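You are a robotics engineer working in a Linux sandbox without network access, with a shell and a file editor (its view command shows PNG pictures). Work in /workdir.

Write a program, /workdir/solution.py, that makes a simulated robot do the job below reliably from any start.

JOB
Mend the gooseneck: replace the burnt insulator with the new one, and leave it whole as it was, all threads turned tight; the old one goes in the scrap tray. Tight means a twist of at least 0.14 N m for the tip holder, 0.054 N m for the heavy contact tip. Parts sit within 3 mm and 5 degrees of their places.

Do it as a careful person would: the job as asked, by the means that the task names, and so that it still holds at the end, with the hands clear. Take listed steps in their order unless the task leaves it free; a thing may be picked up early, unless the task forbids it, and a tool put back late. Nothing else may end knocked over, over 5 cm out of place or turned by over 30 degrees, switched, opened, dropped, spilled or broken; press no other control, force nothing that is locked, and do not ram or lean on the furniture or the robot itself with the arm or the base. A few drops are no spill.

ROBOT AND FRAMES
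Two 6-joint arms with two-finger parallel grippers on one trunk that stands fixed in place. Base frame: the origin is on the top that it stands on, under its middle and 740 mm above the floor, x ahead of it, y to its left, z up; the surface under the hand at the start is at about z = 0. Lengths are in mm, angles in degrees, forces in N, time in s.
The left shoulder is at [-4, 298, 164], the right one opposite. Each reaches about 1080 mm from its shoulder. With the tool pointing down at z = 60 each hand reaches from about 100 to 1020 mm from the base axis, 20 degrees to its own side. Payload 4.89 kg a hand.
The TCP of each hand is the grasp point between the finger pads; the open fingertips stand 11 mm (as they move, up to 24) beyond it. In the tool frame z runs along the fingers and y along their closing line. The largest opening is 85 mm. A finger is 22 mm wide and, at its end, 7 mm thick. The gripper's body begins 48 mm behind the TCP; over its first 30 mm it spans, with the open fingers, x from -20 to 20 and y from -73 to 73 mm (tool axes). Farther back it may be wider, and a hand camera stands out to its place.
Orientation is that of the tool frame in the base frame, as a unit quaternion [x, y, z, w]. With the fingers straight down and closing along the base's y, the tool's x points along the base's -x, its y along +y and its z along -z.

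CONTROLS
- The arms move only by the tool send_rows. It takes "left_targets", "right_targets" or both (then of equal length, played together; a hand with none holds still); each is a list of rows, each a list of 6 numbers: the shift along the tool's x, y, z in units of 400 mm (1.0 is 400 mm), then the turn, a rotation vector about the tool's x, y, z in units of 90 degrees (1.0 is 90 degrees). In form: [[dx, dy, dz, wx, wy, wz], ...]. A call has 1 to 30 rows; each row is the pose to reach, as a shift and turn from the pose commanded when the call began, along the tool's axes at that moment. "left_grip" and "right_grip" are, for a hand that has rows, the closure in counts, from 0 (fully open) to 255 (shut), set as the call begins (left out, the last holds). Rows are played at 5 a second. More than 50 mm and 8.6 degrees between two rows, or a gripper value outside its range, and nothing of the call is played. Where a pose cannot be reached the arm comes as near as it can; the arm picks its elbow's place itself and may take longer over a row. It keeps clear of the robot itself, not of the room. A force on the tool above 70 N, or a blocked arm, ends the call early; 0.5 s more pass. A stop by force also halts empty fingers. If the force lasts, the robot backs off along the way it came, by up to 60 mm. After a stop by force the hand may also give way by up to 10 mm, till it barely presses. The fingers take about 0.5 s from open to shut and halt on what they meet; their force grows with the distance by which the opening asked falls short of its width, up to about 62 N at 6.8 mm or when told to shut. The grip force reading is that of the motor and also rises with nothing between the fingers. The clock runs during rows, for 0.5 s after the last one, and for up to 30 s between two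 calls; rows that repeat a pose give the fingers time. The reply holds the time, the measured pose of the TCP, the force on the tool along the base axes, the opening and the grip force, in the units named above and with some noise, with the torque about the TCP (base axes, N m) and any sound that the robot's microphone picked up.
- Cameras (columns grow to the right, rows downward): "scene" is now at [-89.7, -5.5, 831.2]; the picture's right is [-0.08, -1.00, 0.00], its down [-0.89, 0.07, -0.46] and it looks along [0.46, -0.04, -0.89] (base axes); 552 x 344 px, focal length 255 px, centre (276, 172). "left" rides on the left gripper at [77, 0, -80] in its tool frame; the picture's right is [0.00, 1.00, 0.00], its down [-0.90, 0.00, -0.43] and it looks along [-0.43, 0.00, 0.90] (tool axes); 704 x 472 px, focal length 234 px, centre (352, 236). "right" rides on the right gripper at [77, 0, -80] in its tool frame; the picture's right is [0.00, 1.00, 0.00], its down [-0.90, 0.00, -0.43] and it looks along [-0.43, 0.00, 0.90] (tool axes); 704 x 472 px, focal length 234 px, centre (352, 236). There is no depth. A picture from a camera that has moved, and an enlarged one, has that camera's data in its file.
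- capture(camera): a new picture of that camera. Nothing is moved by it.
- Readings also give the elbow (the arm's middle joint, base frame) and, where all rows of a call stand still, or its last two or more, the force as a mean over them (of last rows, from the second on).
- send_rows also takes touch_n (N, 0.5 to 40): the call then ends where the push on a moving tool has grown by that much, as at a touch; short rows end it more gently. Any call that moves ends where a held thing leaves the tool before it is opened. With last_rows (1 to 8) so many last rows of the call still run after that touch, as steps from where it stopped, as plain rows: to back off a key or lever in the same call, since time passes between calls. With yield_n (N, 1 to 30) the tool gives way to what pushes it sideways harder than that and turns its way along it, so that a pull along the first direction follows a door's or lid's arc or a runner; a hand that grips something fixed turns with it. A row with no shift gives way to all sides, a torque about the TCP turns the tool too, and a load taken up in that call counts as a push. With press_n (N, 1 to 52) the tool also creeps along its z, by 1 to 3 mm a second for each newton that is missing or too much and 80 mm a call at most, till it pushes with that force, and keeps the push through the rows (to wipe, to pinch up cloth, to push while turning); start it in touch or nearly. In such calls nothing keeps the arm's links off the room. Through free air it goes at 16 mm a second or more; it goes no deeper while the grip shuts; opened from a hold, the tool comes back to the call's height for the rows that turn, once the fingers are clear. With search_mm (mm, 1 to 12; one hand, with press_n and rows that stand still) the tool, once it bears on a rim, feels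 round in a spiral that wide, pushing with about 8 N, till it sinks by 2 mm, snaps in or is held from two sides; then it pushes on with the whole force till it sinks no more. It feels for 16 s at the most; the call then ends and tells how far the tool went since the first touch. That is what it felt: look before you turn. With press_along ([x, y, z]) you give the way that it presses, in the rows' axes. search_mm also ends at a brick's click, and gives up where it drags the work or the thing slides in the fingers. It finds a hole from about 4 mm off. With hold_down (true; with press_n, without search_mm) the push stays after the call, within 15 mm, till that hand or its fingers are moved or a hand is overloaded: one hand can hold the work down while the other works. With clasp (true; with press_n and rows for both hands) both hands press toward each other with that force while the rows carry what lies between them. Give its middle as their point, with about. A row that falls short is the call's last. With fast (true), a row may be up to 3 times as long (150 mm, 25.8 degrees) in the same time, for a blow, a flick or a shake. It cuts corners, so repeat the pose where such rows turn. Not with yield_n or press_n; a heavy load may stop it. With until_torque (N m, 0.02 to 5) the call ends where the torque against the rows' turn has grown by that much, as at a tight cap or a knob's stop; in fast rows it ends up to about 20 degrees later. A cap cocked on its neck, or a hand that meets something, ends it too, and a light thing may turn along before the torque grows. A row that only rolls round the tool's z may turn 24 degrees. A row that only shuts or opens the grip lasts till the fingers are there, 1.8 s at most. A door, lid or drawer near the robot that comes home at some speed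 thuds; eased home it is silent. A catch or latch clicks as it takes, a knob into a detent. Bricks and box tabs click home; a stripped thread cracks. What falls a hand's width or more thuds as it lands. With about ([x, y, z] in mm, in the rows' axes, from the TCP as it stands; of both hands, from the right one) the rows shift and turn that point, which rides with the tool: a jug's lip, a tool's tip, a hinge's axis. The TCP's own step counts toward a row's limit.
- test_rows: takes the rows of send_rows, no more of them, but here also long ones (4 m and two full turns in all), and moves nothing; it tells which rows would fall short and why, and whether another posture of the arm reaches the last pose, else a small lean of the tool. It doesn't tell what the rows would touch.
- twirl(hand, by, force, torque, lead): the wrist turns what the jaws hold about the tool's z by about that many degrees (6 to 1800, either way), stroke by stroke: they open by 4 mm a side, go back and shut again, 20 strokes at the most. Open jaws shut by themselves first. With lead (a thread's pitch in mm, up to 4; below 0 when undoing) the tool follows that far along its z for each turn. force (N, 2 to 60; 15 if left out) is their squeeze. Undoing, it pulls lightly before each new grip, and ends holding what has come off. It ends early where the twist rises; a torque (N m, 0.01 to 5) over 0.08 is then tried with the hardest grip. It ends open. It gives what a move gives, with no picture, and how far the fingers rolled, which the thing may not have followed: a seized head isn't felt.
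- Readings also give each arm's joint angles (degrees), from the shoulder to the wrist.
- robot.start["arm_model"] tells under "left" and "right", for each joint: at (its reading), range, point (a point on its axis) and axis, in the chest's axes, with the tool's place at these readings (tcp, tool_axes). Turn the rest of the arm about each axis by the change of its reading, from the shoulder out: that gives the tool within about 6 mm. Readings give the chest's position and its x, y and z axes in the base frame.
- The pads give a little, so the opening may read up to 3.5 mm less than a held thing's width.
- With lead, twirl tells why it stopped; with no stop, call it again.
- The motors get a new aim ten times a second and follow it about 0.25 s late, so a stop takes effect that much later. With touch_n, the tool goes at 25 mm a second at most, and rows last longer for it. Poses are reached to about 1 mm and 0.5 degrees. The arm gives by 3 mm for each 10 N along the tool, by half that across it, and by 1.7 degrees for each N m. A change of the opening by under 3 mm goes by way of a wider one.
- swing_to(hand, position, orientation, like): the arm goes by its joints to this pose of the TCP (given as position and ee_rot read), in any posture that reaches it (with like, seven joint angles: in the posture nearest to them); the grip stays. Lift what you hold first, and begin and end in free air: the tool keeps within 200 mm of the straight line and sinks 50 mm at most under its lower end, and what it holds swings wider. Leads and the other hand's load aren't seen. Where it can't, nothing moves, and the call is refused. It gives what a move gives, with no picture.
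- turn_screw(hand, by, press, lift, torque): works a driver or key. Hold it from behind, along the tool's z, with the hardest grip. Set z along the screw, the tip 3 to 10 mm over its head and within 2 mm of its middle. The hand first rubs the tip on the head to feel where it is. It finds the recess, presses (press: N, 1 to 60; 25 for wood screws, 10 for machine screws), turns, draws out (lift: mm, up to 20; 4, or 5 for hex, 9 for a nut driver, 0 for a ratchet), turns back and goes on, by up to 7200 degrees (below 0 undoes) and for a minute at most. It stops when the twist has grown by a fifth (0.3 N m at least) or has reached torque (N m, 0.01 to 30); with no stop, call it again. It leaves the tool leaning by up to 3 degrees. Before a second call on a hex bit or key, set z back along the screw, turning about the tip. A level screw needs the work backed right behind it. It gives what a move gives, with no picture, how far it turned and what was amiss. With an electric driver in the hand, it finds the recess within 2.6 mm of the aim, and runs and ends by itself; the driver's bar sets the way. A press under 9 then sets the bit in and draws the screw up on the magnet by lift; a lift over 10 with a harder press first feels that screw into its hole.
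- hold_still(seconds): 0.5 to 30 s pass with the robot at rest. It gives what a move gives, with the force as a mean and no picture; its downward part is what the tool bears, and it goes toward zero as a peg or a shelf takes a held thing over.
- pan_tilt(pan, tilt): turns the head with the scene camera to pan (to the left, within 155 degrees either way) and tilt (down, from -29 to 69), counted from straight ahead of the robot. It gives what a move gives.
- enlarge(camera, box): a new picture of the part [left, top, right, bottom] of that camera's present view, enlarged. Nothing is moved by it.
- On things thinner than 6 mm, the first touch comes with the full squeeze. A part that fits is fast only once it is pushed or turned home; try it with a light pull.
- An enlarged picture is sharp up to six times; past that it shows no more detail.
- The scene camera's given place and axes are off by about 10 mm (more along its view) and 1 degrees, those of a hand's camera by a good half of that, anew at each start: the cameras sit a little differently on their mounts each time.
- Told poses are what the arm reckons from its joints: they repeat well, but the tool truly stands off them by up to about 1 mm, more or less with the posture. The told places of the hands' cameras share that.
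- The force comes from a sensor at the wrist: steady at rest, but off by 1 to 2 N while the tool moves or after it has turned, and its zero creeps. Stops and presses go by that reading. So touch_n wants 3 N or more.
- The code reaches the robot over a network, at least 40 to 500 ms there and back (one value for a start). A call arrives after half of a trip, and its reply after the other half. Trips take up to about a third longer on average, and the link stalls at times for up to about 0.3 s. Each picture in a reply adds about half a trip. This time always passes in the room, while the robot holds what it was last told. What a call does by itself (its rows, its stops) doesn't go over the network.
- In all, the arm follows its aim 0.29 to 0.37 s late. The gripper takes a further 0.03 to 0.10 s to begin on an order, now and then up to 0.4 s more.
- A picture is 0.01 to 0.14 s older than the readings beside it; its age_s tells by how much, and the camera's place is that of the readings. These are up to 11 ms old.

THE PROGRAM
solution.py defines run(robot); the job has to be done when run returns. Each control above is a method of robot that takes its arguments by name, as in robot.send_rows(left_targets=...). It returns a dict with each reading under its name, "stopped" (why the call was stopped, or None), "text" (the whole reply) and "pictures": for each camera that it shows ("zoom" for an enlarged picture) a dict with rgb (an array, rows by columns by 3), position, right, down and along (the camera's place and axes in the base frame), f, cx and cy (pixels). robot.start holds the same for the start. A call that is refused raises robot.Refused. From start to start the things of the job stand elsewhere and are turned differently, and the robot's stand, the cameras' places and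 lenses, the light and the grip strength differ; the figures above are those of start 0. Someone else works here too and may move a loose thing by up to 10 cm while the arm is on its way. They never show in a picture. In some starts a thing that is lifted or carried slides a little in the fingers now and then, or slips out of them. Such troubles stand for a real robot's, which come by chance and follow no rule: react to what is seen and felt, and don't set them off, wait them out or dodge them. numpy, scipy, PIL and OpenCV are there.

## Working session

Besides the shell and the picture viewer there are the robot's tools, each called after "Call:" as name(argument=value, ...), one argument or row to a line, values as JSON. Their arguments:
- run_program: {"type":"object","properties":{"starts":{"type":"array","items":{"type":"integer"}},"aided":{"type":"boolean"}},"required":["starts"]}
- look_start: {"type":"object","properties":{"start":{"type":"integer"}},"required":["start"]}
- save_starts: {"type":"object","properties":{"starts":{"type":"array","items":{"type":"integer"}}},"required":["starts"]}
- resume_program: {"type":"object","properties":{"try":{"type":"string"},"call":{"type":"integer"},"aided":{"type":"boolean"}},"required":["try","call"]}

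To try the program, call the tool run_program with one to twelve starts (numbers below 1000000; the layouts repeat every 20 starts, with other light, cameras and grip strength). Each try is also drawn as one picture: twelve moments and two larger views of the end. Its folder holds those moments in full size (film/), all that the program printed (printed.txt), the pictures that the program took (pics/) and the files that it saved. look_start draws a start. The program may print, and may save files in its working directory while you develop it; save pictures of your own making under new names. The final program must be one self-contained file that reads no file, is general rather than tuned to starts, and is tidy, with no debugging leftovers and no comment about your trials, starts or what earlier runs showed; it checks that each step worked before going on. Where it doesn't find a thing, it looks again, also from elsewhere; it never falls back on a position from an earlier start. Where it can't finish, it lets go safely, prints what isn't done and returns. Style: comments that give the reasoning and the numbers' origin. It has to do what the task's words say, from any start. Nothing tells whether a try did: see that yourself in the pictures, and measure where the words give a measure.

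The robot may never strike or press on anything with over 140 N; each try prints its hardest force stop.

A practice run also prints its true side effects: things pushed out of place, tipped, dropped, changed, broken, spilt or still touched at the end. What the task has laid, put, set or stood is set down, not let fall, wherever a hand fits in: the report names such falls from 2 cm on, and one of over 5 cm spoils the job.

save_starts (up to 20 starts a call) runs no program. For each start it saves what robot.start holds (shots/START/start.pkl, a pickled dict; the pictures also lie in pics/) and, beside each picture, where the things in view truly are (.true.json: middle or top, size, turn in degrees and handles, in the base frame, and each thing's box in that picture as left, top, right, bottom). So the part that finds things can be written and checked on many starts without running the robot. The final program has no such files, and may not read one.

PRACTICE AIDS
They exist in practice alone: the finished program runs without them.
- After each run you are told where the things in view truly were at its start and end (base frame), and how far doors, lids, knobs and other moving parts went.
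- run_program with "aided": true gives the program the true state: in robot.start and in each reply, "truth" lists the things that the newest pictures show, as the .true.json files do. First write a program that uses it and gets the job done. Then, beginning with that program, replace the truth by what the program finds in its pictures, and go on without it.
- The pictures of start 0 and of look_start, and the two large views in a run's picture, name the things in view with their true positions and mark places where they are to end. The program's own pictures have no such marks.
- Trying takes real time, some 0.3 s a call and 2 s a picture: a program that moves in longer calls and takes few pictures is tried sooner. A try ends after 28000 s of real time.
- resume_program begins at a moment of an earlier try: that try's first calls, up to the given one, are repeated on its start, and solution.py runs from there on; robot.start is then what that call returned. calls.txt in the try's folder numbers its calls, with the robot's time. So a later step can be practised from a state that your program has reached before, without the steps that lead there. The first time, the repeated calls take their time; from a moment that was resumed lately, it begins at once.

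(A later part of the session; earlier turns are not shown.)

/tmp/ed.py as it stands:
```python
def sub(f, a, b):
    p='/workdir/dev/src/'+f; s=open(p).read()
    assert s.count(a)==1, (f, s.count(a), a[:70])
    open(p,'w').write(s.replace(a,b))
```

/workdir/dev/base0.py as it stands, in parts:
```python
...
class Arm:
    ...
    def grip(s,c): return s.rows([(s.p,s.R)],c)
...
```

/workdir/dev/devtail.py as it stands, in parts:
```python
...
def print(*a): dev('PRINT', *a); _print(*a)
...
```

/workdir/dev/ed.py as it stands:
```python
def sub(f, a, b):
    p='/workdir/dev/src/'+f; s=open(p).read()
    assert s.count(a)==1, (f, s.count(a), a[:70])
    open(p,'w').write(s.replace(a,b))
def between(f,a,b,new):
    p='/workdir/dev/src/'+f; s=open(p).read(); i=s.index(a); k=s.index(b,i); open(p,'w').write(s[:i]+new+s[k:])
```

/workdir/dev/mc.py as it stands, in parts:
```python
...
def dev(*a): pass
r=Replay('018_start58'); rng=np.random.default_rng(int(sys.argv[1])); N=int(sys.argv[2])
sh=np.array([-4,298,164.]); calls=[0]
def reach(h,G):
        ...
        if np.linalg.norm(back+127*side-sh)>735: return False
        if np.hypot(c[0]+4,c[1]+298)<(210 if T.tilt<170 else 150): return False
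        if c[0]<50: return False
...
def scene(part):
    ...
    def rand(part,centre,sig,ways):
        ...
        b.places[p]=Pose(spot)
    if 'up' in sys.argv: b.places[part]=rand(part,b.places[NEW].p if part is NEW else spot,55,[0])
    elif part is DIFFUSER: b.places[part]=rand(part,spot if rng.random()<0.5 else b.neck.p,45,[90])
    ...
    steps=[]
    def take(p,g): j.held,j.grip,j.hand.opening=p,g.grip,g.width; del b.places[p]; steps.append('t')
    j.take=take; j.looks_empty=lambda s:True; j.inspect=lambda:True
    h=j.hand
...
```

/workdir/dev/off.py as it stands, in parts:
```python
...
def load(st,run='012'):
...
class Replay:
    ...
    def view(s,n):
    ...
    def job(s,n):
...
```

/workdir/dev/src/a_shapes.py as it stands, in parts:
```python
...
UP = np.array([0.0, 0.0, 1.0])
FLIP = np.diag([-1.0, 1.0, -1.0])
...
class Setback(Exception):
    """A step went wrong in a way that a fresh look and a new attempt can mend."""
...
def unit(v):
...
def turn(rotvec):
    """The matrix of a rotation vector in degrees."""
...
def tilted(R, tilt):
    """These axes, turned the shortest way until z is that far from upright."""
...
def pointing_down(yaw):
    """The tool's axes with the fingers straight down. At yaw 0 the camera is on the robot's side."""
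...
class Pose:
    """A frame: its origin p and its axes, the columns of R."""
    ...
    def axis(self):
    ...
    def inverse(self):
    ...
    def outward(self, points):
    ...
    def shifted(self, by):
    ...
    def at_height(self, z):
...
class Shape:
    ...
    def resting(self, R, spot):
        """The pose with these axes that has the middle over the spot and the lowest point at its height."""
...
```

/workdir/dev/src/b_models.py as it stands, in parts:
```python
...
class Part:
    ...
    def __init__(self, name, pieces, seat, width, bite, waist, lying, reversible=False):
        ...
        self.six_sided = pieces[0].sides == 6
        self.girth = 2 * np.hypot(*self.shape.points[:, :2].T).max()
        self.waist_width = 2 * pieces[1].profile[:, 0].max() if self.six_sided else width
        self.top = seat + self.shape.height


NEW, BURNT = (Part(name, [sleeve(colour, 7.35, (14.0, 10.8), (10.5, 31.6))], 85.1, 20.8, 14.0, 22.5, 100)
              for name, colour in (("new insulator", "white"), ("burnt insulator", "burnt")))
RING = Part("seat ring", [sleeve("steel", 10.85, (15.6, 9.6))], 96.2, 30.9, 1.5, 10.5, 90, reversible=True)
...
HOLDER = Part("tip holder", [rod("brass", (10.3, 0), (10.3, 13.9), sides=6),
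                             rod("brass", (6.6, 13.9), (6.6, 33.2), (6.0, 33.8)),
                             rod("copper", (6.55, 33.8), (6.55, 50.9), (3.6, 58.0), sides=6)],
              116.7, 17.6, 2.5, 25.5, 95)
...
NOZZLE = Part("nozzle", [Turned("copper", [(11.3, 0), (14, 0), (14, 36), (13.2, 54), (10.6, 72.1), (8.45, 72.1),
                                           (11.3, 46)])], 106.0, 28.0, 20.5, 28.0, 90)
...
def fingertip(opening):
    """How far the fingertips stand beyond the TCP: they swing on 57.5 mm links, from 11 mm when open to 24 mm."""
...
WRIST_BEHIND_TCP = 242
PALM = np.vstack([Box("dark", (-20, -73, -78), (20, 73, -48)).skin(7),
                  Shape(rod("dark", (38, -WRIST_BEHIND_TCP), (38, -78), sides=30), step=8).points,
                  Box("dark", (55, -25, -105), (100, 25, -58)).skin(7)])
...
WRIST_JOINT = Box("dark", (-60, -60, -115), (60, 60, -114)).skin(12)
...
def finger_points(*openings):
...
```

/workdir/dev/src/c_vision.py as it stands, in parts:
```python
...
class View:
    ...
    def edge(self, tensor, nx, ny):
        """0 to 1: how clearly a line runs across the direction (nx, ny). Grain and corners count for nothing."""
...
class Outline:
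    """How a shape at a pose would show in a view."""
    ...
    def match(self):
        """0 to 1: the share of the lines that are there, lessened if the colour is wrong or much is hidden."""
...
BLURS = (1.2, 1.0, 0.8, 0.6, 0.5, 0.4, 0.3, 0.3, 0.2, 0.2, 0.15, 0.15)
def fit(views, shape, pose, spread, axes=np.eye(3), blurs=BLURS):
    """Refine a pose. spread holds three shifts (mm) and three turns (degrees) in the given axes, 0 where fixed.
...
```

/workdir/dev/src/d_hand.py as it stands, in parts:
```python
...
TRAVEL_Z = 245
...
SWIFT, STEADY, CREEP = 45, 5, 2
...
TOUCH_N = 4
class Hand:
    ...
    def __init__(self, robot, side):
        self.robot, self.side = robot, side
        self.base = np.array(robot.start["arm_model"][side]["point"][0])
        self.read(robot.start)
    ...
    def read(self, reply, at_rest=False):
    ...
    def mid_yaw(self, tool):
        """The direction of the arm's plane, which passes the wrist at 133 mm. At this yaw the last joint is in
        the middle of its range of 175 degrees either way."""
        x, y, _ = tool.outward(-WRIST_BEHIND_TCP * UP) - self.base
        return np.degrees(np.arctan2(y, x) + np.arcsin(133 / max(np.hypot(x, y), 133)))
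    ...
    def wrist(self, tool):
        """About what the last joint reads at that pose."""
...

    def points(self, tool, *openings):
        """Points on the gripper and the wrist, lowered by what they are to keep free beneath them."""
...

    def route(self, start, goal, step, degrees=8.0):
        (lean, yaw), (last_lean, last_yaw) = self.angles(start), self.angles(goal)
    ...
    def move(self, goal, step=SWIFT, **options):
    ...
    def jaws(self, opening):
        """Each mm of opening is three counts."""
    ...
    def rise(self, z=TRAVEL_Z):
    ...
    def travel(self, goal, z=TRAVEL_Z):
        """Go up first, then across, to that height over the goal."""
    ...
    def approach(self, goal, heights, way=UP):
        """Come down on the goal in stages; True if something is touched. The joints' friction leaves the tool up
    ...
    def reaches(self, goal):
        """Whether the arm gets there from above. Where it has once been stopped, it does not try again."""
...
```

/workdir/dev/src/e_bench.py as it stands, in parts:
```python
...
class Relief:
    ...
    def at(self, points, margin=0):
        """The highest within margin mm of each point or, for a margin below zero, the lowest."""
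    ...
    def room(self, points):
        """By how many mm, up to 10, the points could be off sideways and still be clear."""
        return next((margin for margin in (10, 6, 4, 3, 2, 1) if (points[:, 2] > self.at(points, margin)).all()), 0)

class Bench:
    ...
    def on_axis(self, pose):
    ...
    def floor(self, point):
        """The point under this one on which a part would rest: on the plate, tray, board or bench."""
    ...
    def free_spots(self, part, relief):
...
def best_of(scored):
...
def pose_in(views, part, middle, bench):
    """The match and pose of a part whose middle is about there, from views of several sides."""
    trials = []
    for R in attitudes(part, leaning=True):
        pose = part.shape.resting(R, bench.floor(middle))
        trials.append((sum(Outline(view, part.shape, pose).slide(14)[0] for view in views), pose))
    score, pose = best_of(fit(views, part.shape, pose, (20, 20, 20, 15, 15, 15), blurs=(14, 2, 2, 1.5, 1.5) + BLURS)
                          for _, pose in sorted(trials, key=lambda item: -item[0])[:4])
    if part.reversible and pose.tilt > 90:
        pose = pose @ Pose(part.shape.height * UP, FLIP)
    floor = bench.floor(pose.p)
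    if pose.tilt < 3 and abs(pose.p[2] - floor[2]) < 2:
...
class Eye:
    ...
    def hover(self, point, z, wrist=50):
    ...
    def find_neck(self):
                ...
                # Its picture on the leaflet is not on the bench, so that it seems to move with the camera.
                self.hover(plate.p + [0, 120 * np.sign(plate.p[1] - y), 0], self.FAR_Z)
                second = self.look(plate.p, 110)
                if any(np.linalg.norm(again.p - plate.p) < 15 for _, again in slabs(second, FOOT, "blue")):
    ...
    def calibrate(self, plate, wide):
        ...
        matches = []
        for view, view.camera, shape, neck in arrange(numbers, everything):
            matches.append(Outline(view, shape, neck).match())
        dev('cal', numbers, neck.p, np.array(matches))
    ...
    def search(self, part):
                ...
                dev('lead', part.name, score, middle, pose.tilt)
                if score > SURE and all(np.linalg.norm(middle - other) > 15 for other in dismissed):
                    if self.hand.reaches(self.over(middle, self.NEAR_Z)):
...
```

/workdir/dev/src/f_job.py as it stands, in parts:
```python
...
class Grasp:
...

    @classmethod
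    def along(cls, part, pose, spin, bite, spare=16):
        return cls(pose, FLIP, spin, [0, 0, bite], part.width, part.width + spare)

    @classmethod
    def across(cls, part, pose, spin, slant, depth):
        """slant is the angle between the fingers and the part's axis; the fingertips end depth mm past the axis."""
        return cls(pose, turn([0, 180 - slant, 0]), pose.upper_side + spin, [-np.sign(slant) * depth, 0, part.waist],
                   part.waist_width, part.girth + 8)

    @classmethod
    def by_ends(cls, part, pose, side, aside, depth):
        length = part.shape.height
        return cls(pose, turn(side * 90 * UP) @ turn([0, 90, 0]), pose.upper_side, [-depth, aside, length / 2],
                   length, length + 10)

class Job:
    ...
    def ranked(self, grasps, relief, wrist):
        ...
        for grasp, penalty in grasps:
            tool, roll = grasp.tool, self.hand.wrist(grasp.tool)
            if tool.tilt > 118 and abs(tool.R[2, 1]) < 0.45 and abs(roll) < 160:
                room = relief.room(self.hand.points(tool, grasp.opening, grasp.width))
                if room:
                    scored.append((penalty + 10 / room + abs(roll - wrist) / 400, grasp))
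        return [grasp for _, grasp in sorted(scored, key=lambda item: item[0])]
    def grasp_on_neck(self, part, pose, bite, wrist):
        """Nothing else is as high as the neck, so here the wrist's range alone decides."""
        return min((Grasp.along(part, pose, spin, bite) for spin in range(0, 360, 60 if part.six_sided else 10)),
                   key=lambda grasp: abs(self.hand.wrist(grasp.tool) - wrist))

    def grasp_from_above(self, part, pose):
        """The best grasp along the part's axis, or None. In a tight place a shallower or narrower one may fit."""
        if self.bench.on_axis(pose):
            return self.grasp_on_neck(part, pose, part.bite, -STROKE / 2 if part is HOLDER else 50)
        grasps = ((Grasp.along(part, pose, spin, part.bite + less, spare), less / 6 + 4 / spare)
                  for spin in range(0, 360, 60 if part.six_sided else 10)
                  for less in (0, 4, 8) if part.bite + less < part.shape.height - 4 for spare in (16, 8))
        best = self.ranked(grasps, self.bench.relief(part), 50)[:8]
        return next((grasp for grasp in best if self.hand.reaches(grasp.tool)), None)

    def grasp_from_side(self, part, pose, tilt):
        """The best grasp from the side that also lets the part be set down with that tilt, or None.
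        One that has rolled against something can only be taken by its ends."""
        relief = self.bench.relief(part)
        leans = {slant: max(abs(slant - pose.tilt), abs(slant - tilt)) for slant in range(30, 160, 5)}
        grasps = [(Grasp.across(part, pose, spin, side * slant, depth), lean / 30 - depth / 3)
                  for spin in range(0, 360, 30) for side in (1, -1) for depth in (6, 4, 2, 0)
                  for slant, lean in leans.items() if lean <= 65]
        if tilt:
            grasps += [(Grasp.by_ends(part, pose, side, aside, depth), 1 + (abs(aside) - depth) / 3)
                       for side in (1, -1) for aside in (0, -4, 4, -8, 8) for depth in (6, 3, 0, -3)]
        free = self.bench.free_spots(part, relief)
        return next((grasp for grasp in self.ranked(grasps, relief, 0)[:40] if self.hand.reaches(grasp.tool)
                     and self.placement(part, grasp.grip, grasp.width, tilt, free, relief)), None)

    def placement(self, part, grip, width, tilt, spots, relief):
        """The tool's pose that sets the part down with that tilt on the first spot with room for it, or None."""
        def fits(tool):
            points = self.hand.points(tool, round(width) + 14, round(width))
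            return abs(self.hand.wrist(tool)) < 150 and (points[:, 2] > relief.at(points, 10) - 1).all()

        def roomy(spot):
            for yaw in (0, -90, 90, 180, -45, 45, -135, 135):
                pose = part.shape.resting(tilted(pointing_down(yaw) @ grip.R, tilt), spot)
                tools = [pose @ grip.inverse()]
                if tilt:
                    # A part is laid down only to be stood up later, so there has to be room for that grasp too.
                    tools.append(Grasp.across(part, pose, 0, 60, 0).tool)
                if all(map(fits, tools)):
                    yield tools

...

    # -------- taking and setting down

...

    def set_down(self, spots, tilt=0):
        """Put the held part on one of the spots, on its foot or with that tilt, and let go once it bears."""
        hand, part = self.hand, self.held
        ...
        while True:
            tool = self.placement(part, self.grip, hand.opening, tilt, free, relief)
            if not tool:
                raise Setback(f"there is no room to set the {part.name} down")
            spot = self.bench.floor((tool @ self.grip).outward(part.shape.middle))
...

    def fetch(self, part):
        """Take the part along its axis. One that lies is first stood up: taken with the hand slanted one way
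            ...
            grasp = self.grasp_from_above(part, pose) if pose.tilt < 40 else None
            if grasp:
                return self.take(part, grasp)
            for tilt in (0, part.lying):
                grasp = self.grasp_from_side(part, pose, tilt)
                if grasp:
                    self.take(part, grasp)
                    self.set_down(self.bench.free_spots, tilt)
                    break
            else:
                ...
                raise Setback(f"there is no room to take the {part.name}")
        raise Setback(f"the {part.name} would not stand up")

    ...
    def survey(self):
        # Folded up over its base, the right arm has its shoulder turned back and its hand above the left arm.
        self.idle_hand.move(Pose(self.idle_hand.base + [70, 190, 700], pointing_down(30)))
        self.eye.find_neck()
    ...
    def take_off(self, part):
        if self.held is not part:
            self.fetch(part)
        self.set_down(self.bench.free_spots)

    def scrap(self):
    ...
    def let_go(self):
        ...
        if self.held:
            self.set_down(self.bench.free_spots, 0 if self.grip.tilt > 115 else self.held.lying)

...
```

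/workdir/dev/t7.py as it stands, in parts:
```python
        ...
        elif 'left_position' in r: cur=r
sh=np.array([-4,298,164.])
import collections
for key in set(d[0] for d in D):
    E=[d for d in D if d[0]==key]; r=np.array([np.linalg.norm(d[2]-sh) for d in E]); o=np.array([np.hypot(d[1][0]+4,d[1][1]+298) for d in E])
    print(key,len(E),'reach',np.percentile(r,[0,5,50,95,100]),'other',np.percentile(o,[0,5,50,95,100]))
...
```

```bash
cd /workdir; python - <<'EOF'
exec(open('/workdir/dev/ed.py').read())
f='f_job.py'
between(f,"    @classmethod\n    def along(","    @classmethod\n    def by_ends",'''    @classmethod
    def along(cls, part, pose, spin, bite, spare=16, aside=0, slant=0):
        """slant is the angle between the fingers and the part's axis."""
        return cls(pose, turn([0, 180 - slant, 0]), spin, [aside, 0, bite], part.width, part.width + spare)

    @classmethod
    def across(cls, part, pose, spin, slant, depth):
        """The fingertips end depth mm past the axis."""
        return cls(pose, turn([0, 180 - slant, 0]), pose.upper_side + spin, [-np.sign(slant) * depth, 0, part.waist],
                   part.waist_width, part.girth + 8)

''')
between(f,"    def grasp_from_above(","    # -------- taking and setting down",'''    def grasp_from_above(self, part, pose):
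        """The best grasp along the part's axis, or None. In a tight place a shallower or narrower one may fit
        or, failing that, one that is a little askew."""
        if self.bench.on_axis(pose):
            return self.grasp_on_neck(part, pose, part.bite, -STROKE / 2 if part is HOLDER else 50)

        def grasps(asides, slants):
            for spin, less, spare, aside, slant in itertools.product(part.spins, (0, 4, 8, 12), (16, 8), asides, slants):
                if part.bite + less < part.shape.height - 4:
                    yield (Grasp.along(part, pose, spin, part.bite + less, spare, aside, slant),
                           less / 6 + 4 / spare + abs(aside) / 5 + abs(slant) / 12)

        relief = self.bench.relief(part)
        return next((grasp for skews in (((0,), (0,)), ((0, -5, 5), (0, -12, 12)))
                     for grasp in self.ranked(grasps(*skews), relief, 50)[:60] if self.hand.reaches(grasp.tool)), None)

    def grasp_from_side(self, part, pose, tilt):
        """The best grasp from the side that also lets the part be set down with that tilt, or None.
        One that has rolled against something can only be taken by its ends."""
        relief = self.bench.relief(part)
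        leans = {slant: max(abs(slant - pose.tilt), abs(slant - tilt)) for slant in range(30, 160, 5)}
        grasps = [(Grasp.across(part, pose, spin, side * slant, depth), lean / 30 - depth / 3)
                  for spin in range(0, 360, 20) for side in (1, -1) for depth in (6, 4, 2, 0, -2)
                  for slant, lean in leans.items() if lean <= 65]
        if tilt:
            grasps += [(Grasp.by_ends(part, pose, spin, side, aside, depth), 1 + (abs(aside) - depth) / 3)
                       for spin in (0, -20, 20, -40, 40) for side in (1, -1)
                       for aside in (0, -4, 4, -8, 8) for depth in (6, 3, 0, -3)]
        free = self.bench.free_spots(part, relief)
        return next((grasp for grasp in self.ranked(grasps, relief, 0)[:80] if self.hand.reaches(grasp.tool)
                     and self.placement(part, grasp.grip, grasp.width, tilt, free, relief)), None)

    def placement(self, part, grip, width, tilt, spots, relief):
        """The tool's pose that sets the part down with that tilt on the first spot with room for it, or None."""
        hand = self.hand

        def fits(tool):
            points = hand.points(tool, round(width) + 14, round(width))
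            return hand.within_range(tool) and (points[:, 2] > relief.at(points, 10) - 1).all()

        def roomy(spot):
            for yaw in (0, -90, 90, 180, -45, 45, -135, 135):
                pose = part.shape.resting(tilted(pointing_down(yaw) @ grip.R, tilt), spot)
                tools = [pose @ grip.inverse()]
                if tilt:
                    # A part is laid down only to be stood up later, so there has to be room for that grasp too.
                    tools.append(Grasp.across(part, pose, 0, 50, -2).tool)
                if all(map(fits, tools)):
                    yield tools

        options = itertools.islice((tools for spot in spots for tools in roomy(spot)), 80)
        return next((tools[0] for tools in options if all(map(hand.reaches, tools))), None)

''')
sub(f,"""    def by_ends(cls, part, pose, side, aside, depth):
        length = part.shape.height
        return cls(pose, turn(side * 90 * UP) @ turn([0, 90, 0]), pose.upper_side, [-depth, aside, length / 2],
                   length, length + 10)""","""    def by_ends(cls, part, pose, spin, side, aside, depth):
        length = part.shape.height
        return cls(pose, turn(side * 90 * UP) @ turn([0, 90, 0]), pose.upper_side + spin, [-depth, aside, length / 2],
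                   length, length + 10)""")
sub(f,"""            tool, roll = grasp.tool, self.hand.wrist(grasp.tool)
            if tool.tilt > 118 and abs(tool.R[2, 1]) < 0.45 and abs(roll) < 160:
""","""            tool = grasp.tool
            if tool.tilt > 118 and abs(tool.R[2, 1]) < 0.45 and self.hand.within_range(tool):
""")
sub(f,"abs(roll - wrist) / 400","abs(self.hand.wrist(tool) - wrist) / 400")
sub(f,"for spin in range(0, 360, 60 if part.six_sided else 10)),","for spin in part.spins),")
sub('b_models.py',"""        self.girth = 2""","""        self.spins = range(0, 360, 60 if self.six_sided else 10)
        self.girth = 2""")
f='d_hand.py'
between(f,"    def points(self, tool","    def route(",'''    def joints(self, tool):
        """The places of the three wrist joints, from the hand to the forearm."""
        centre = tool.outward(-WRIST_BEHIND_TCP * UP)
        sideways = turn(self.mid_yaw(tool) * UP)[:, 1]
        back = centre - 100 * unit(np.cross(tool.axis, sideways))
        return centre, back, back + 127 * sideways

    def within_range(self, tool):
        """A first test of the reach. The elbow is at its end with the forearm's far joint 750 mm from the shoulder."""
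        stretch = self.joints(tool.at_height(TRAVEL_Z))[2] - self.shoulder
        return abs(self.wrist(tool)) < 160 and np.linalg.norm(stretch) < 750

    def points(self, tool, *openings):
        """Points on the gripper and the wrist, lowered by what they are to keep free beneath them."""
        return np.vstack([tool.outward(finger_points(*openings)) - UP, tool.outward(PALM) - 4 * UP,
                          *(WRIST_JOINT + joint for joint in self.joints(tool))])

''')
EOF
python - <<'EOF'
import pickle
s,R=pickle.load(open('/workdir/runs/018_start42/replies.pkl','rb'))
print({k:v for k,v in s.items() if 'chest' in k}); m=s['arm_model']['left']
for k in m: print(k,m[k])
EOF
```

```text
{'chest position': [-0.0, -0.1, 164.1], 'chest axes': [[1.0, 0.0, 0.0], [0.0, 1.0, 0.0], [0.0, 0.0, 1.0]]}
at [24.49, 2.37, 0.0, 82.28, 84.7, 90.0, 24.54]
range [[-170.0, 170.0], [-95.0, 112.0], [0.0, 0.0], [2.0, 164.0], [-66.0, 273.0], [-170.0, 170.0], [-175.0, 175.0]]
point [[60.0, 420.0, 0.0], [2.8, 294.4, 0.0], [2.8, 294.4, 0.0], [73.1, 406.3, 424.7], [428.3, 244.5, 461.2], [375.6, 129.0, 461.2], [466.7, 87.5, 361.3]]
axis [[0.0, 0.0, -1.0], [0.4146, 0.91, 0.0], [0.0, 0.0, 0.0], [0.4146, 0.91, 0.0], [-0.4146, -0.91, 0.0], [0.91, -0.4146, 0.0009], [-0.0009, 0.0004, 1.0]]
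slides [False, False, False, False, False, False, False]
tcp [466.8, 87.4, 219.3]
tool_axes [[-1.0, -0.0008, -0.0009], [-0.0008, 1.0, -0.0004], [0.0009, -0.0004, -1.0]]
```

```bash
cd /workdir; sed -i 's/sh=np.array(\[-4,298,164.\])/sh=np.array([60,420,164.])/; s/d\[1\]\[0\]+4,d\[1\]\[1\]+298/d[1][0]-60,d[1][1]+420/' dev/t7.py; python dev/t7.py | grep reach
```

```text
ok 6027 reach [171.82 301.26 593.77 785.75 826.53] other [ 13.56 100.91 309.47 555.38 712.03]
the arm would meet the other a 219 reach [500.8  537.22 726.64 783.29 785.15] other [ 13.56  35.74 113.06 220.69 281.27]
joint 3 at its end (1 is at th 258 reach [821.82 825.59 842.64 893.19 928.07] other [ 28.92  50.69 162.33 255.6  351.77]
the arm would meet the robot's 86 reach [339.09 357.59 424.4  559.3  616.36] other [141.45 202.32 371.93 442.06 468.02]
```

```bash
cd /workdir; python - <<'EOF'
exec(open('/workdir/dev/ed.py').read())
f='d_hand.py'
sub(f,"""self.base = np.array(robot.start["arm_model"][side]["point"][0])""","""self.shoulder = np.add(robot.start["chest position"], robot.start["arm_model"][side]["point"][0])""")
sub(f,"tool.outward(-WRIST_BEHIND_TCP * UP) - self.base","tool.outward(-WRIST_BEHIND_TCP * UP) - self.shoulder")
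sub(f,'''"""A first test of the reach. The elbow is at its end with the forearm's far joint 750 mm from the shoulder."""''','''"""A first test of the reach: upper arm and forearm span 817 mm together."""''')
sub(f,"< 750","< 817")
f='f_job.py'
sub(f,"self.idle_hand.base + [70, 190, 700]","self.idle_hand.shoulder + [70, 190, 536]")
sub(f,'''    def set_down(self, spots, tilt=0):
        """Put the held part on one of the spots, on its foot or with that tilt, and let go once it bears."""''','''    def set_down(self, spots):
        """Put the held part on one of the spots, on its foot if the grasp allows it, and let go once it bears."""''')
sub(f,"""            tool = self.placement(part, self.grip, hand.opening, tilt, free, relief)
            if not tool:
                raise""","""            for tilt in (0, part.lying):
                tool = self.placement(part, self.grip, hand.opening, tilt, free, relief)
                if tool:
                    break
            else:
                raise""")
sub(f,"self.set_down(self.bench.free_spots, 0 if self.grip.tilt > 115 else self.held.lying)","self.set_down(self.bench.free_spots)")
between(f,"            for tilt in (0, part.lying):\n                grasp = self.grasp_from_side","""        raise Setback(f"the {part.name} would not stand up")""",'''            poses = (pose, part.reversed(pose)) if part.reversible else (pose,)
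            grasp = next(filter(None, (self.grasp_from_side(part, one, tilt)
                                       for tilt in (0, part.lying) for one in poses)), None)
            if not grasp:
                del self.bench.places[part]
                raise Setback(f"there is no room to take the {part.name}")
            self.take(part, grasp)
            self.set_down(self.bench.free_spots)
''')
sub('b_models.py',"""        self.top = seat + self.shape.height
""","""        self.top = seat + self.shape.height

    def reversed(self, pose):
        return pose @ Pose(self.shape.height * UP, FLIP)
""")
f='e_bench.py'
sub(f,"""    score, pose = best_of(fit(views, part.shape, pose, (20, 20, 20, 15, 15, 15), blurs=(14, 2, 2, 1.5, 1.5) + BLURS)
                          for _, pose in sorted(trials, key=lambda item: -item[0])[:4])
    if part.reversible and pose.tilt > 90:
        pose = pose @ Pose(part.shape.height * UP, FLIP)
""","""    score, pose = best_of(refined(pose) for _, pose in sorted(trials, key=lambda item: -item[0])[:4])
    # End for end, a part matches almost as well.
    score, pose = best_of([(score, pose), refined(part.reversed(pose))])
    if part.reversible and pose.tilt > 90:
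        pose = part.reversed(pose)
""")
sub(f,'''from views of several sides."""
''','''from views of several sides."""
    def refined(rough):
        return fit(views, part.shape, rough, (20, 20, 20, 15, 15, 15), blurs=(14, 2, 2, 1.5, 1.5) + BLURS)

''')
sub(f,"""        for view, view.camera, shape, neck in arrange(numbers, everything):
            matches.append(Outline(view, shape, neck).match())""","""        for view, view.camera, shape, neck in arrange(numbers, mouths + everything[:len(wide)]):
            matches.append(Outline(view, shape, neck).match())""")
sub(f,"""                self.hover(plate.p + [0, 120 * np.sign(plate.p[1] - y), 0], self.FAR_Z)
""","""                self.hover(spot + [0, 120, 0], self.FAR_Z)
""")
s=open('/workdir/dev/mc.py').read()
s=s.replace("sh=np.array([-4,298,164.])","sh=np.array([60,420,164.])").replace(">735",">822").replace("np.hypot(c[0]+4,c[1]+298)<(210 if T.tilt<170 else 150)","np.hypot(c[0]-60,c[1]+420)<(230 if T.tilt<170 else 170)")
open('/workdir/dev/mc.py','w').write(s)
EOF
(python dev/mc.py 1 40 v up ring diffuser holder > /tmp/m1.txt &  python dev/mc.py 2 20 v nozzle diffuser holder new > /tmp/m2.txt; wait); cat /tmp/m1.txt /tmp/m2.txt
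```

```text
Still running in the background as job /tmp/bash_jobs.1000/5e9ec90cc78e (pid 4686).
```

```bash
cat /tmp/m1.txt /tmp/m2.txt
```

```text
   [ 250. -100.] [ 102. -230.    5.] [0. 0. 1.] 0 no room to take t
seat ring {1: 39, 'fail': 1} 1.9s 1.125
gas diffuser {1: 37, 2: 3} 1.9s 9.825
tip holder {1: 36, 2: 4} 1.6s 13.125
nozzle {2: 11, 3: 9} 3.6s 38.3
gas diffuser {2: 10, 3: 10} 5.0s 83.55
   [ 250. -150.] [ -17. -208.   21.] [ 0.17  0.98 -0.09] 0 no room to take t
   [300. -50.] [-76.  -1.   8.] [ 0.46 -0.88 -0.09] 0 no room to take t
   [300. -50.] [ -37. -281.    8.] [-0.69 -0.72 -0.09] 0 no room to take t
   [ 250. -100.] [81. -2.  8.] [ 0.18 -0.98 -0.09] 0 no room to take t
   [300. -50.] [74.  4.  8.] [ 0.96 -0.26 -0.09] 0 no room to take t
   [ 250. -100.] [  58. -170.   21.] [ 0.14  0.99 -0.09] 0 no room to take t
   [250. -50.] [ 62. -59.   8.] [-0.57 -0.82 -0.09] 0 no room to take t
   [ 300. -100.] [  4. -73.   8.] [-0.99  0.11 -0.09] 0 no room to take t
   [ 300. -150.] [ 13. -64.   8.] [-0.98 -0.19 -0.09] 0 no room to take t
   [ 300. -150.] [ 61. -19.   8.] [ 0.04  1.   -0.09] 0 no room to take t
   [300. -50.] [88. 85.  8.] [ 0.98 -0.18 -0.09] 0 no room to take t
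   [ 250. -100.] [-69. -15.   8.] [ 0.56 -0.82 -0.09] 0 no room to take t
tip holder {2: 7, 3: 1, 'fail': 12} 15.7s 131.15
```

```bash
cd /workdir; sleep 30; tail -3 /tmp/m2.txt; pkill -f dev/mc.py; sed -i 's/Grasp.across(part, pose, 0, 50, -2)/Grasp.across(part, pose, 0, 60, 0)/' dev/src/f_job.py; (timeout 500 python dev/mc.py 3 20 v holder > /tmp/m1.txt &  timeout 500 python dev/mc.py 4 20 v  new diffuser > /tmp/m2.txt; wait); cat /tmp/m1.txt /tmp/m2.txt
```

```text
   [300. -50.] [88. 85.  8.] [ 0.98 -0.18 -0.09] 0 no room to take t
   [ 250. -100.] [-69. -15.   8.] [ 0.56 -0.82 -0.09] 0 no room to take t
tip holder {2: 7, 3: 1, 'fail': 12} 15.7s 131.15
   [ 250. -150.] [ -96. -207.    8.] [ 0.73  0.67 -0.09] 0 no room to take t
   [ 250. -150.] [ -6. -47.  15.] [ 0.98  0.19 -0.09] 0 no room to take t
tip holder {2: 3, 3: 15, 'fail': 2} 8.1s 34.6
   [300. -50.] [38. -0. 21.] [-0.9  -0.4  -0.17] 0 no room to take t
   [250. -50.] [ 51. -69.  13.] [-0.78 -0.6  -0.17] 0 no room to take t
   [ 300. -100.] [ 39. -13.  24.] [-0.  0. -1.] 0 no room to take t
new insulator {2: 1, 3: 16, 'fail': 3} 11.0s 66.4
   [ 250. -150.] [ 28. -69.  10.] [-0.92 -0.39  0.  ] 0 no room to take t
   [ 300. -100.] [-3. 66. 10.] [ 0.47 -0.88  0.  ] 0 no room to take t
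gas diffuser {'fail': 2, 3: 14, 2: 4} 6.5s 69.5
```

```bash
cd /workdir; python - <<'EOF'
exec(open('/workdir/dev/ed.py').read())
f='f_job.py'
sub(f,"""            if not grasp:
                del self.bench.places[part]
                raise Setback(f"there is no room to take the {part.name}")
            self.take(part, grasp)
            self.set_down(self.bench.free_spots)
""","""            if grasp:
                self.take(part, grasp)
                self.set_down(self.bench.free_spots)
            else:
                self.nudge(part)
""")
sub(f,"    def fetch(self, part):",'''    def nudge(self, part):
        """Push a part that no grasp fits into the open."""
        hand = self.hand
        pushes = sorted(self.pushes(part, self.bench.places.pop(part)), key=lambda item: item[0])
        start, end = next(((start, end) for _, start, end in pushes[:40] if hand.reaches(start)), (None, None))
        if not start:
            raise Setback(f"there is no room to take the {part.name}")
        hand.travel(start)
        hand.jaws(0)
        hand.move(start.shifted(part.shape.height * UP))
        dev('nudge', part.name, start.p, end.p, start.tilt)
        if not hand.approach(start, (0,)):
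            hand.move(end, CREEP, touch_n=TOUCH_N)
        hand.rise()

    def fetch(self, part):''')
sub(f,"    # -------- taking and setting down",'''    def pushes(self, part, pose):
        """The penalty and the tool's first and last pose for each way in which shut fingers can push the part 45 mm."""
        hand, neck, relief = self.hand, self.bench.neck, self.bench.relief(part)
        points, middle = pose.outward(part.shape.points), pose.outward(part.shape.middle)
        outward = unit((middle - neck.p) * [1, 1, 0])
        for heading in range(0, 360, 15):
            way = turn(heading * UP)[:, 0]
            path = np.arange(0, 46, 9)[:, None, None] * way
            if (points[:, 2] + 2 < relief.at(points + path[1:], -3)).any():
                continue
            behind = middle - way * (((middle - points) @ way).max() + 14)
            for yaw, lean, higher in itertools.product(range(0, 360, 45), (0, 15, 30), (0, 5)):
                R = turn(lean * np.cross(UP, outward)) @ pointing_down(heading + yaw)
                start = Pose(behind + higher * UP - fingertip(0) * R[:, 2], R)
                room = hand.within_range(start) and relief.room(hand.points(start, 0) + path)
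                if room:
                    yield 10 / room + lean / 30 + higher / 5 + (yaw % 90) / 45 - way @ outward, start, start.shifted(45 * way)

    # -------- taking and setting down''')
sub('e_bench.py',"(points[:, 2] > self.at(points, margin)).all()), 0)","(points[..., 2] > self.at(points, margin)).all()), 0)")
sub(f,"""        if self.held is not part:
            self.fetch(part)
        self.set_down(self.bench.free_spots)
""","""        if not self.held and self.bench.on_axis(self.locate(part)):
            self.fetch(part)
        if self.held:
            self.set_down(self.bench.free_spots)
""")
s=open('/workdir/dev/mc.py').read()
s=s.replace("    j.take=take;","""    def nudge(p):
        pose=b.places[p]; P=[x for x in sorted(j.pushes(p,pose),key=lambda i:i[0])[:40] if h.reaches(x[1])]
        if not P: raise Setback('there is no push at all')
        m=pose.outward(p.shape.middle)+(P[0][2].p-P[0][1].p)*0.93; b.places[p]=p.shape.resting(pose.R,b.floor(m)); steps.extend('n'*10)
    j.nudge=nudge; j.take=take;""")
s=s.replace("    if 'up' in sys.argv:","    if 'near' in sys.argv: b.places[part]=rand(part,b.neck.p,30,[0] if 'up' in sys.argv else [part.lying]*5+[180]*(part is NEW))\n    elif 'up' in sys.argv:")
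open('/workdir/dev/mc.py','w').write(s)
EOF
(timeout 550 python dev/mc.py 3 60 v near up new > /tmp/m1.txt;  timeout 400 python dev/mc.py 3 15 v near holder diffuser >> /tmp/m1.txt) & timeout 550 python dev/mc.py 4 35 v  near new > /tmp/m2.txt; wait; cat /tmp/m1.txt /tmp/m2.txt
```

```text
new insulator {1: 60} 3.0s 1.0
   [ 300. -100.] [ 30. -23.  15.] [ 0.85  0.52 -0.09] 0 no push at all
   [300. -50.] [33. -8. 15.] [-0.31  0.95 -0.09] 0 no push at all
   [300. -50.] [ 0. 43. 15.] [-0.83 -0.55 -0.09] 0 no push at all
tip holder {3: 12, 'fail': 3} 6.3s 36.06666666666667
gas diffuser {2: 3, 3: 11, 13: 1} 8.5s 78.46666666666667
   [250. -50.] [ 61. -21.  16.] [-0. -0. -1.] 22 nsulator would no
   [300. -50.] [ 37. -13.  24.] [-0. -0. -1.] 22 nsulator would no
new insulator {3: 25, 13: 4, 'fail': 2, 2: 4} 10.6s 81.85714285714286
```

```bash
cd /workdir; python - <<'EOF'
exec(open('/workdir/dev/ed.py').read())
f='f_job.py'
sub(f,"""            if (points[:, 2] + 2 < relief.at(points + path[1:], -3)).any():
""","""            # A part gets over the screws' heads, 5 mm high, but not up the plate's edge.
            if (points[:, 2] + 6 < relief.at(points + path[1:], -3)).any():
""")
f='e_bench.py'
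sub(f,"all(np.linalg.norm(middle - other) > 15 for other in dismissed)","sum(np.linalg.norm(middle - other) < 15 for other in dismissed) < 2")
open('/workdir/dev/drop.py','a').write('''
_fetch = Job.fetch; _nudged = set()
def _nudge_fetch(self, part):
    if part not in _nudged and self.locate(part).tilt > 60 and part is not BURNT:
        _nudged.add(part); self.nudge(part)
    return _fetch(self, part)
Job.fetch = _nudge_fetch
''')
EOF
cat > dev/t8.py <<'EOF'
exec(open('/workdir/dev/off.py').read())
r=Replay('018_start56'); j=r.job(86); b=j.bench; b.board=Pose([275,-250,0]); b.tray=Pose([250,40,0],turn(90*UP))
views=[r.view(n) for n in (86,89,92)]
s,p=pose_in(views,NOZZLE,np.array([324.17,-170.66,14]),b); print(s,p.outward(NOZZLE.shape.middle),p.tilt)
EOF
python dev/t8.py; python dev/build.py dev dev/drop.py
```

```text
0.7346553470810381 [ 320.83 -170.37   21.19] 108.27490689905629
1660 lines
```

Call:
run_program(
  starts=[41,42,56,58,44,49],
  aided=true,
)

```text
start 41: the program ran to its end; ended at 84 s after 55 calls; force stops 0; side effects: neck nozzle is still touched; picture: runs/019_start41/film.png
truly, at the start (base frame, mm): new insulator middle [234.0, -246.0, 29.0], turned 125.0 degrees; nozzle seat ring middle [300.0, -50.0, 101.0], turned -90.0 degrees; heavy contact tip middle [300.0, -50.0, 159.0], turned -90.0 degrees; long nozzle middle [300.0, -50.0, 142.0], turned -90.0 degrees; burnt insulator middle [300.0, -50.0, 101.0], turned -90.0 degrees; neck scrap top [300.0, 90.0, 4.0], turned -90.0 degrees; leaflet middle [584.0, -34.0, 133.0], turned -82.0 degrees; scrap tray middle [300.0, 90.0, 13.0], turned -90.0 degrees
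truly, at the end (base frame, mm): new insulator middle [234.0, -246.0, 29.0], turned 125.0 degrees; nozzle seat ring middle [300.0, -50.0, 101.0], turned -90.0 degrees; gas diffuser middle [300.0, -50.0, 140.0], turned -90.0 degrees; heavy contact tip middle [300.0, -50.0, 159.0], turned -90.0 degrees; long nozzle middle [300.0, -50.0, 237.0], turned -90.0 degrees; burnt insulator middle [300.0, -50.0, 101.0], turned -90.0 degrees; neck scrap top [300.0, 90.0, 4.0], turned -90.0 degrees; scrap tray middle [300.0, 90.0, 13.0], turned -90.0 degrees; parts board middle [287.0, -205.0, 7.0], turned -90.0 degrees; leaflet middle [584.0, -34.0, 133.0], turned -82.0 degrees; rubber spacer middle [445.0, 245.0, 6.0], turned -90.0 degrees; knurled nut middle [500.0, 245.0, 8.0], turned -90.0 degrees; fan guard middle [315.0, 325.0, 9.0], turned -90.0 degrees; rubber spacer middle [445.0, 300.0, 6.0], turned -90.0 degrees
Traceback (most recent call last):
  File "solution.py", line 1615, in run
    try: _run(_Rec(robot))
         ~~~~^^^^^^^^^^^^^
  File "solution.py", line 1580, in run
    job.persist(*step)
    ~~~~~~~~~~~^^^^^^^
  File "solution.py", line 1556, in persist
    return step(*parts)
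  File "solution.py", line 1440, in take_off
    self.set_down(self.bench.free_spots)
    ~~~~~~~~~~~~~^^^^^^^^^^^^^^^^^^^^^^^
  File "solution.py", line 1652, in _drop_set_down
    return _set(self, spots, tilt)
TypeError: Job.set_down() takes 2 positional arguments but 3 were given

start 42: the program ran to its end; ended at 247 s after 186 calls; force stops 0; side effects: neck holder is still touched; picture: runs/019_start42/film.png
truly, at the start (base frame, mm): new insulator middle [262.0, -64.0, 26.0], turned -1.0 degrees; nozzle seat ring middle [250.0, -100.0, 101.0], turned -90.0 degrees; heavy contact tip middle [250.0, -100.0, 159.0], turned -90.0 degrees; long nozzle middle [250.0, -100.0, 142.0], turned -90.0 degrees; burnt insulator middle [250.0, -100.0, 101.0], turned -90.0 degrees; neck scrap top [250.0, 40.0, 4.0], turned -90.0 degrees; leaflet middle [493.0, -141.0, 133.0], turned -92.0 degrees; knurled nut middle [450.0, 195.0, 8.0], turned -90.0 degrees; rubber spacer middle [395.0, 195.0, 6.0], turned -90.0 degrees; knurled nut middle [450.0, 250.0, 8.0], turned -90.0 degrees; rubber spacer middle [395.0, 250.0, 6.0], turned -90.0 degrees; knurled nut middle [450.0, 305.0, 8.0], turned -90.0 degrees; scrap tray middle [250.0, 40.0, 13.0], turned -90.0 degrees; rubber spacer middle [395.0, 305.0, 6.0], turned -90.0 degrees
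truly, at the end (base frame, mm): new insulator middle [262.0, -64.0, 26.0], turned -1.0 degrees; nozzle seat ring middle [250.0, -100.0, 101.0], turned -90.0 degrees; gas diffuser middle [241.0, -291.0, 23.0], turned -165.0 degrees; tip holder middle [249.0, -100.0, 235.0], turned 30.0 degrees; heavy contact tip middle [249.0, -100.0, 260.0], turned 30.0 degrees; long nozzle middle [308.0, -180.0, 23.0], turned -123.0 degrees; burnt insulator middle [250.0, -100.0, 101.0], turned -90.0 degrees; neck scrap top [250.0, 40.0, 4.0], turned -90.0 degrees; scrap tray middle [250.0, 40.0, 13.0], turned -90.0 degrees; parts board middle [275.0, -250.0, 7.0], turned -90.0 degrees; leaflet middle [493.0, -141.0, 133.0], turned -92.0 degrees; rubber spacer middle [395.0, 195.0, 6.0], turned -90.0 degrees; knurled nut middle [450.0, 195.0, 8.0], turned -90.0 degrees; fan guard middle [265.0, 275.0, 9.0], turned -90.0 degrees; rubber spacer middle [395.0, 250.0, 6.0], turned -90.0 degrees
Setback: test drop
Setback: test drop
Traceback (most recent call last):
  File "solution.py", line 1615, in run
    try: _run(_Rec(robot))
         ~~~~^^^^^^^^^^^^^
  File "solution.py", line 1580, in run
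    job.persist(*step)
    ~~~~~~~~~~~^^^^^^^
  File "solution.py", line 1556, in persist
    return step(*parts)
  File "solution.py", line 1440, in take_off
    self.set_down(self.bench.free_spots)
    ~~~~~~~~~~~~~^^^^^^^^^^^^^^^^^^^^^^^
  File "solution.py", line 1652, in _drop_set_down
    return _set(self, spots, tilt)
TypeError: Job.set_down() takes 2 positional arguments but 3 were given

start 56: the program ran to its end; ended at 140 s after 107 calls; force stops 0; side effects: neck diffuser is still touched; picture: runs/019_start56/film.png
truly, at the start (base frame, mm): new insulator middle [178.0, -62.0, 16.0], turned -34.0 degrees; long nozzle middle [250.0, -100.0, 142.0], turned -90.0 degrees; neck scrap top [250.0, 40.0, 4.0], turned -90.0 degrees; leaflet middle [535.0, -86.0, 133.0], turned -84.0 degrees; knurled nut middle [450.0, 195.0, 8.0], turned -90.0 degrees; rubber spacer middle [395.0, 195.0, 6.0], turned -90.0 degrees; knurled nut middle [450.0, 250.0, 8.0], turned -90.0 degrees; rubber spacer middle [395.0, 250.0, 6.0], turned -90.0 degrees; knurled nut middle [450.0, 305.0, 8.0], turned -90.0 degrees
truly, at the end (base frame, mm): new insulator middle [178.0, -62.0, 16.0], turned -34.0 degrees; nozzle seat ring middle [250.0, -100.0, 101.0], turned -90.0 degrees; gas diffuser middle [250.0, -100.0, 228.0], turned -90.0 degrees; tip holder middle [250.0, -100.0, 134.0], turned -90.0 degrees; heavy contact tip middle [250.0, -100.0, 159.0], turned -90.0 degrees; long nozzle middle [318.0, -195.0, 27.0], turned -175.0 degrees; burnt insulator middle [250.0, -100.0, 101.0], turned -90.0 degrees; neck scrap top [250.0, 40.0, 4.0], turned -90.0 degrees; scrap tray middle [250.0, 40.0, 13.0], turned -90.0 degrees; parts board middle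 [275.0, -250.0, 7.0], turned -90.0 degrees; leaflet middle [535.0, -86.0, 133.0], turned -84.0 degrees; rubber spacer middle [395.0, 195.0, 6.0], turned -90.0 degrees; knurled nut middle [450.0, 195.0, 8.0], turned -90.0 degrees; fan guard middle [265.0, 275.0, 9.0], turned -90.0 degrees; rubber spacer middle [395.0, 250.0, 6.0], turned -90.0 degrees
Setback: test drop
Traceback (most recent call last):
  File "solution.py", line 1615, in run
    try: _run(_Rec(robot))
         ~~~~^^^^^^^^^^^^^
  File "solution.py", line 1580, in run
    job.persist(*step)
    ~~~~~~~~~~~^^^^^^^
  File "solution.py", line 1556, in persist
    return step(*parts)
  File "solution.py", line 1440, in take_off
    self.set_down(self.bench.free_spots)
    ~~~~~~~~~~~~~^^^^^^^^^^^^^^^^^^^^^^^
  File "solution.py", line 1652, in _drop_set_down
    return _set(self, spots, tilt)
TypeError: Job.set_down() takes 2 positional arguments but 3 were given

start 58: the program ran to its end; ended at 248 s after 186 calls; force stops 0; side effects: neck holder is still touched; picture: runs/019_start58/film.png
truly, at the start (base frame, mm): new insulator middle [176.0, -144.0, 16.0], turned 68.0 degrees; nozzle seat ring middle [250.0, -100.0, 101.0], turned -90.0 degrees; long nozzle middle [250.0, -100.0, 142.0], turned -90.0 degrees; burnt insulator middle [250.0, -100.0, 101.0], turned -90.0 degrees; neck scrap top [250.0, 40.0, 4.0], turned -90.0 degrees; leaflet middle [541.0, -74.0, 133.0], turned -81.0 degrees
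truly, at the end (base frame, mm): new insulator middle [176.0, -144.0, 16.0], turned 68.0 degrees; nozzle seat ring middle [250.0, -100.0, 101.0], turned -90.0 degrees; gas diffuser middle [232.0, -164.0, 10.0], turned -59.0 degrees; tip holder middle [250.0, -100.0, 235.0], turned 30.0 degrees; heavy contact tip middle [250.0, -100.0, 261.0], turned 30.0 degrees; long nozzle middle [330.0, -219.0, 49.0], turned -163.0 degrees; burnt insulator middle [250.0, -100.0, 101.0], turned -90.0 degrees; neck scrap top [250.0, 40.0, 4.0], turned -90.0 degrees; scrap tray middle [250.0, 40.0, 13.0], turned -90.0 degrees; parts board middle [275.0, -250.0, 7.0], turned -90.0 degrees; leaflet middle [541.0, -74.0, 133.0], turned -81.0 degrees; rubber spacer middle [395.0, 195.0, 6.0], turned -90.0 degrees; knurled nut middle [450.0, 195.0, 8.0], turned -90.0 degrees; fan guard middle [265.0, 275.0, 9.0], turned -90.0 degrees; rubber spacer middle [395.0, 250.0, 6.0], turned -90.0 degrees
Setback: test drop
Setback: test drop
Traceback (most recent call last):
  File "solution.py", line 1615, in run
    try: _run(_Rec(robot))
         ~~~~^^^^^^^^^^^^^
  File "solution.py", line 1580, in run
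    job.persist(*step)
    ~~~~~~~~~~~^^^^^^^
  File "solution.py", line 1556, in persist
    return step(*parts)
  File "solution.py", line 1440, in take_off
    self.set_down(self.bench.free_spots)
    ~~~~~~~~~~~~~^^^^^^^^^^^^^^^^^^^^^^^
  File "solution.py", line 1652, in _drop_set_down
    return _set(self, spots, tilt)
TypeError: Job.set_down() takes 2 positional arguments but 3 were given

start 44: the program ran to its end; ended at 366 s after 238 calls; force stops 0; side effects: neck ring is still touched; picture: runs/019_start44/film.png
truly, at the start (base frame, mm): new insulator middle [147.0, -195.0, 16.0], turned -27.0 degrees; nozzle seat ring middle [250.0, -150.0, 101.0], turned -90.0 degrees; long nozzle middle [250.0, -150.0, 142.0], turned -90.0 degrees; burnt insulator middle [250.0, -150.0, 101.0], turned -90.0 degrees; neck scrap top [250.0, -10.0, 4.0], turned -90.0 degrees; leaflet middle [502.0, -114.0, 133.0], turned -90.0 degrees
truly, at the end (base frame, mm): new insulator middle [147.0, -195.0, 16.0], turned -27.0 degrees; nozzle seat ring middle [250.0, -150.0, 224.0], turned -90.0 degrees; gas diffuser middle [245.0, -300.0, 23.0], turned 177.0 degrees; tip holder middle [365.0, -86.0, 9.0], turned 91.0 degrees; long nozzle middle [369.0, -221.0, 14.0], turned 17.0 degrees; burnt insulator middle [250.0, -151.0, 101.0], turned -90.0 degrees; neck scrap top [250.0, -10.0, 4.0], turned -90.0 degrees; scrap tray middle [250.0, -10.0, 13.0], turned -90.0 degrees; parts board middle [275.0, -300.0, 7.0], turned -90.0 degrees; leaflet middle [502.0, -114.0, 133.0], turned -90.0 degrees; rubber spacer middle [395.0, 145.0, 6.0], turned -90.0 degrees; knurled nut middle [450.0, 145.0, 8.0], turned -90.0 degrees; fan guard middle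 [265.0, 225.0, 9.0], turned -90.0 degrees; rubber spacer middle [395.0, 200.0, 6.0], turned -90.0 degrees
Setback: test drop
Setback: test drop
Setback: test drop
Traceback (most recent call last):
  File "solution.py", line 1615, in run
    try: _run(_Rec(robot))
         ~~~~^^^^^^^^^^^^^
  File "solution.py", line 1580, in run
    job.persist(*step)
    ~~~~~~~~~~~^^^^^^^
  File "solution.py", line 1556, in persist
    return step(*parts)
  File "solution.py", line 1440, in take_off
    self.set_down(self.bench.free_spots)
    ~~~~~~~~~~~~~^^^^^^^^^^^^^^^^^^^^^^^
  File "solution.py", line 1652, in _drop_set_down
    return _set(self, spots, tilt)
TypeError: Job.set_down() takes 2 positional arguments but 3 were given

start 49: the program ran to its end; ended at 146 s after 107 calls; force stops 0; side effects: neck diffuser is still touched; picture: runs/019_start49/film.png
truly, at the start (base frame, mm): new insulator middle [373.0, -135.0, 16.0], turned -157.0 degrees; nozzle seat ring middle [300.0, -150.0, 101.0], turned -90.0 degrees; heavy contact tip middle [300.0, -150.0, 159.0], turned -90.0 degrees; long nozzle middle [300.0, -150.0, 142.0], turned -90.0 degrees; burnt insulator middle [300.0, -150.0, 101.0], turned -90.0 degrees; neck scrap top [300.0, -10.0, 4.0], turned -90.0 degrees; knurled nut middle [500.0, 145.0, 8.0], turned -90.0 degrees; leaflet middle [613.0, -173.0, 133.0], turned -94.0 degrees; rubber spacer middle [445.0, 145.0, 6.0], turned -90.0 degrees
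truly, at the end (base frame, mm): new insulator middle [373.0, -135.0, 16.0], turned -157.0 degrees; nozzle seat ring middle [300.0, -150.0, 101.0], turned -90.0 degrees; gas diffuser middle [299.0, -150.0, 227.0], turned -90.0 degrees; tip holder middle [300.0, -150.0, 134.0], turned -90.0 degrees; heavy contact tip middle [300.0, -150.0, 159.0], turned -90.0 degrees; long nozzle middle [390.0, -240.0, 27.0], turned -178.0 degrees; burnt insulator middle [300.0, -150.0, 101.0], turned -90.0 degrees; neck scrap top [300.0, -10.0, 4.0], turned -90.0 degrees; scrap tray middle [300.0, -10.0, 13.0], turned -90.0 degrees; parts board middle [325.0, -300.0, 7.0], turned -90.0 degrees; leaflet middle [613.0, -173.0, 133.0], turned -94.0 degrees; rubber spacer middle [445.0, 145.0, 6.0], turned -90.0 degrees; knurled nut middle [500.0, 145.0, 8.0], turned -90.0 degrees; fan guard middle [315.0, 225.0, 9.0], turned -90.0 degrees; rubber spacer middle [445.0, 200.0, 6.0], turned -90.0 degrees
Setback: test drop
Traceback (most recent call last):
  File "solution.py", line 1615, in run
    try: _run(_Rec(robot))
         ~~~~^^^^^^^^^^^^^
  File "solution.py", line 1580, in run
    job.persist(*step)
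    ~~~~~~~~~~~^^^^^^^
  File "solution.py", line 1556, in persist
    return step(*parts)
  File "solution.py", line 1440, in take_off
    self.set_down(self.bench.free_spots)
    ~~~~~~~~~~~~~^^^^^^^^^^^^^^^^^^^^^^^
  File "solution.py", line 1652, in _drop_set_down
    return _set(self, spots, tilt)
TypeError: Job.set_down() takes 2 positional arguments but 3 were given
```

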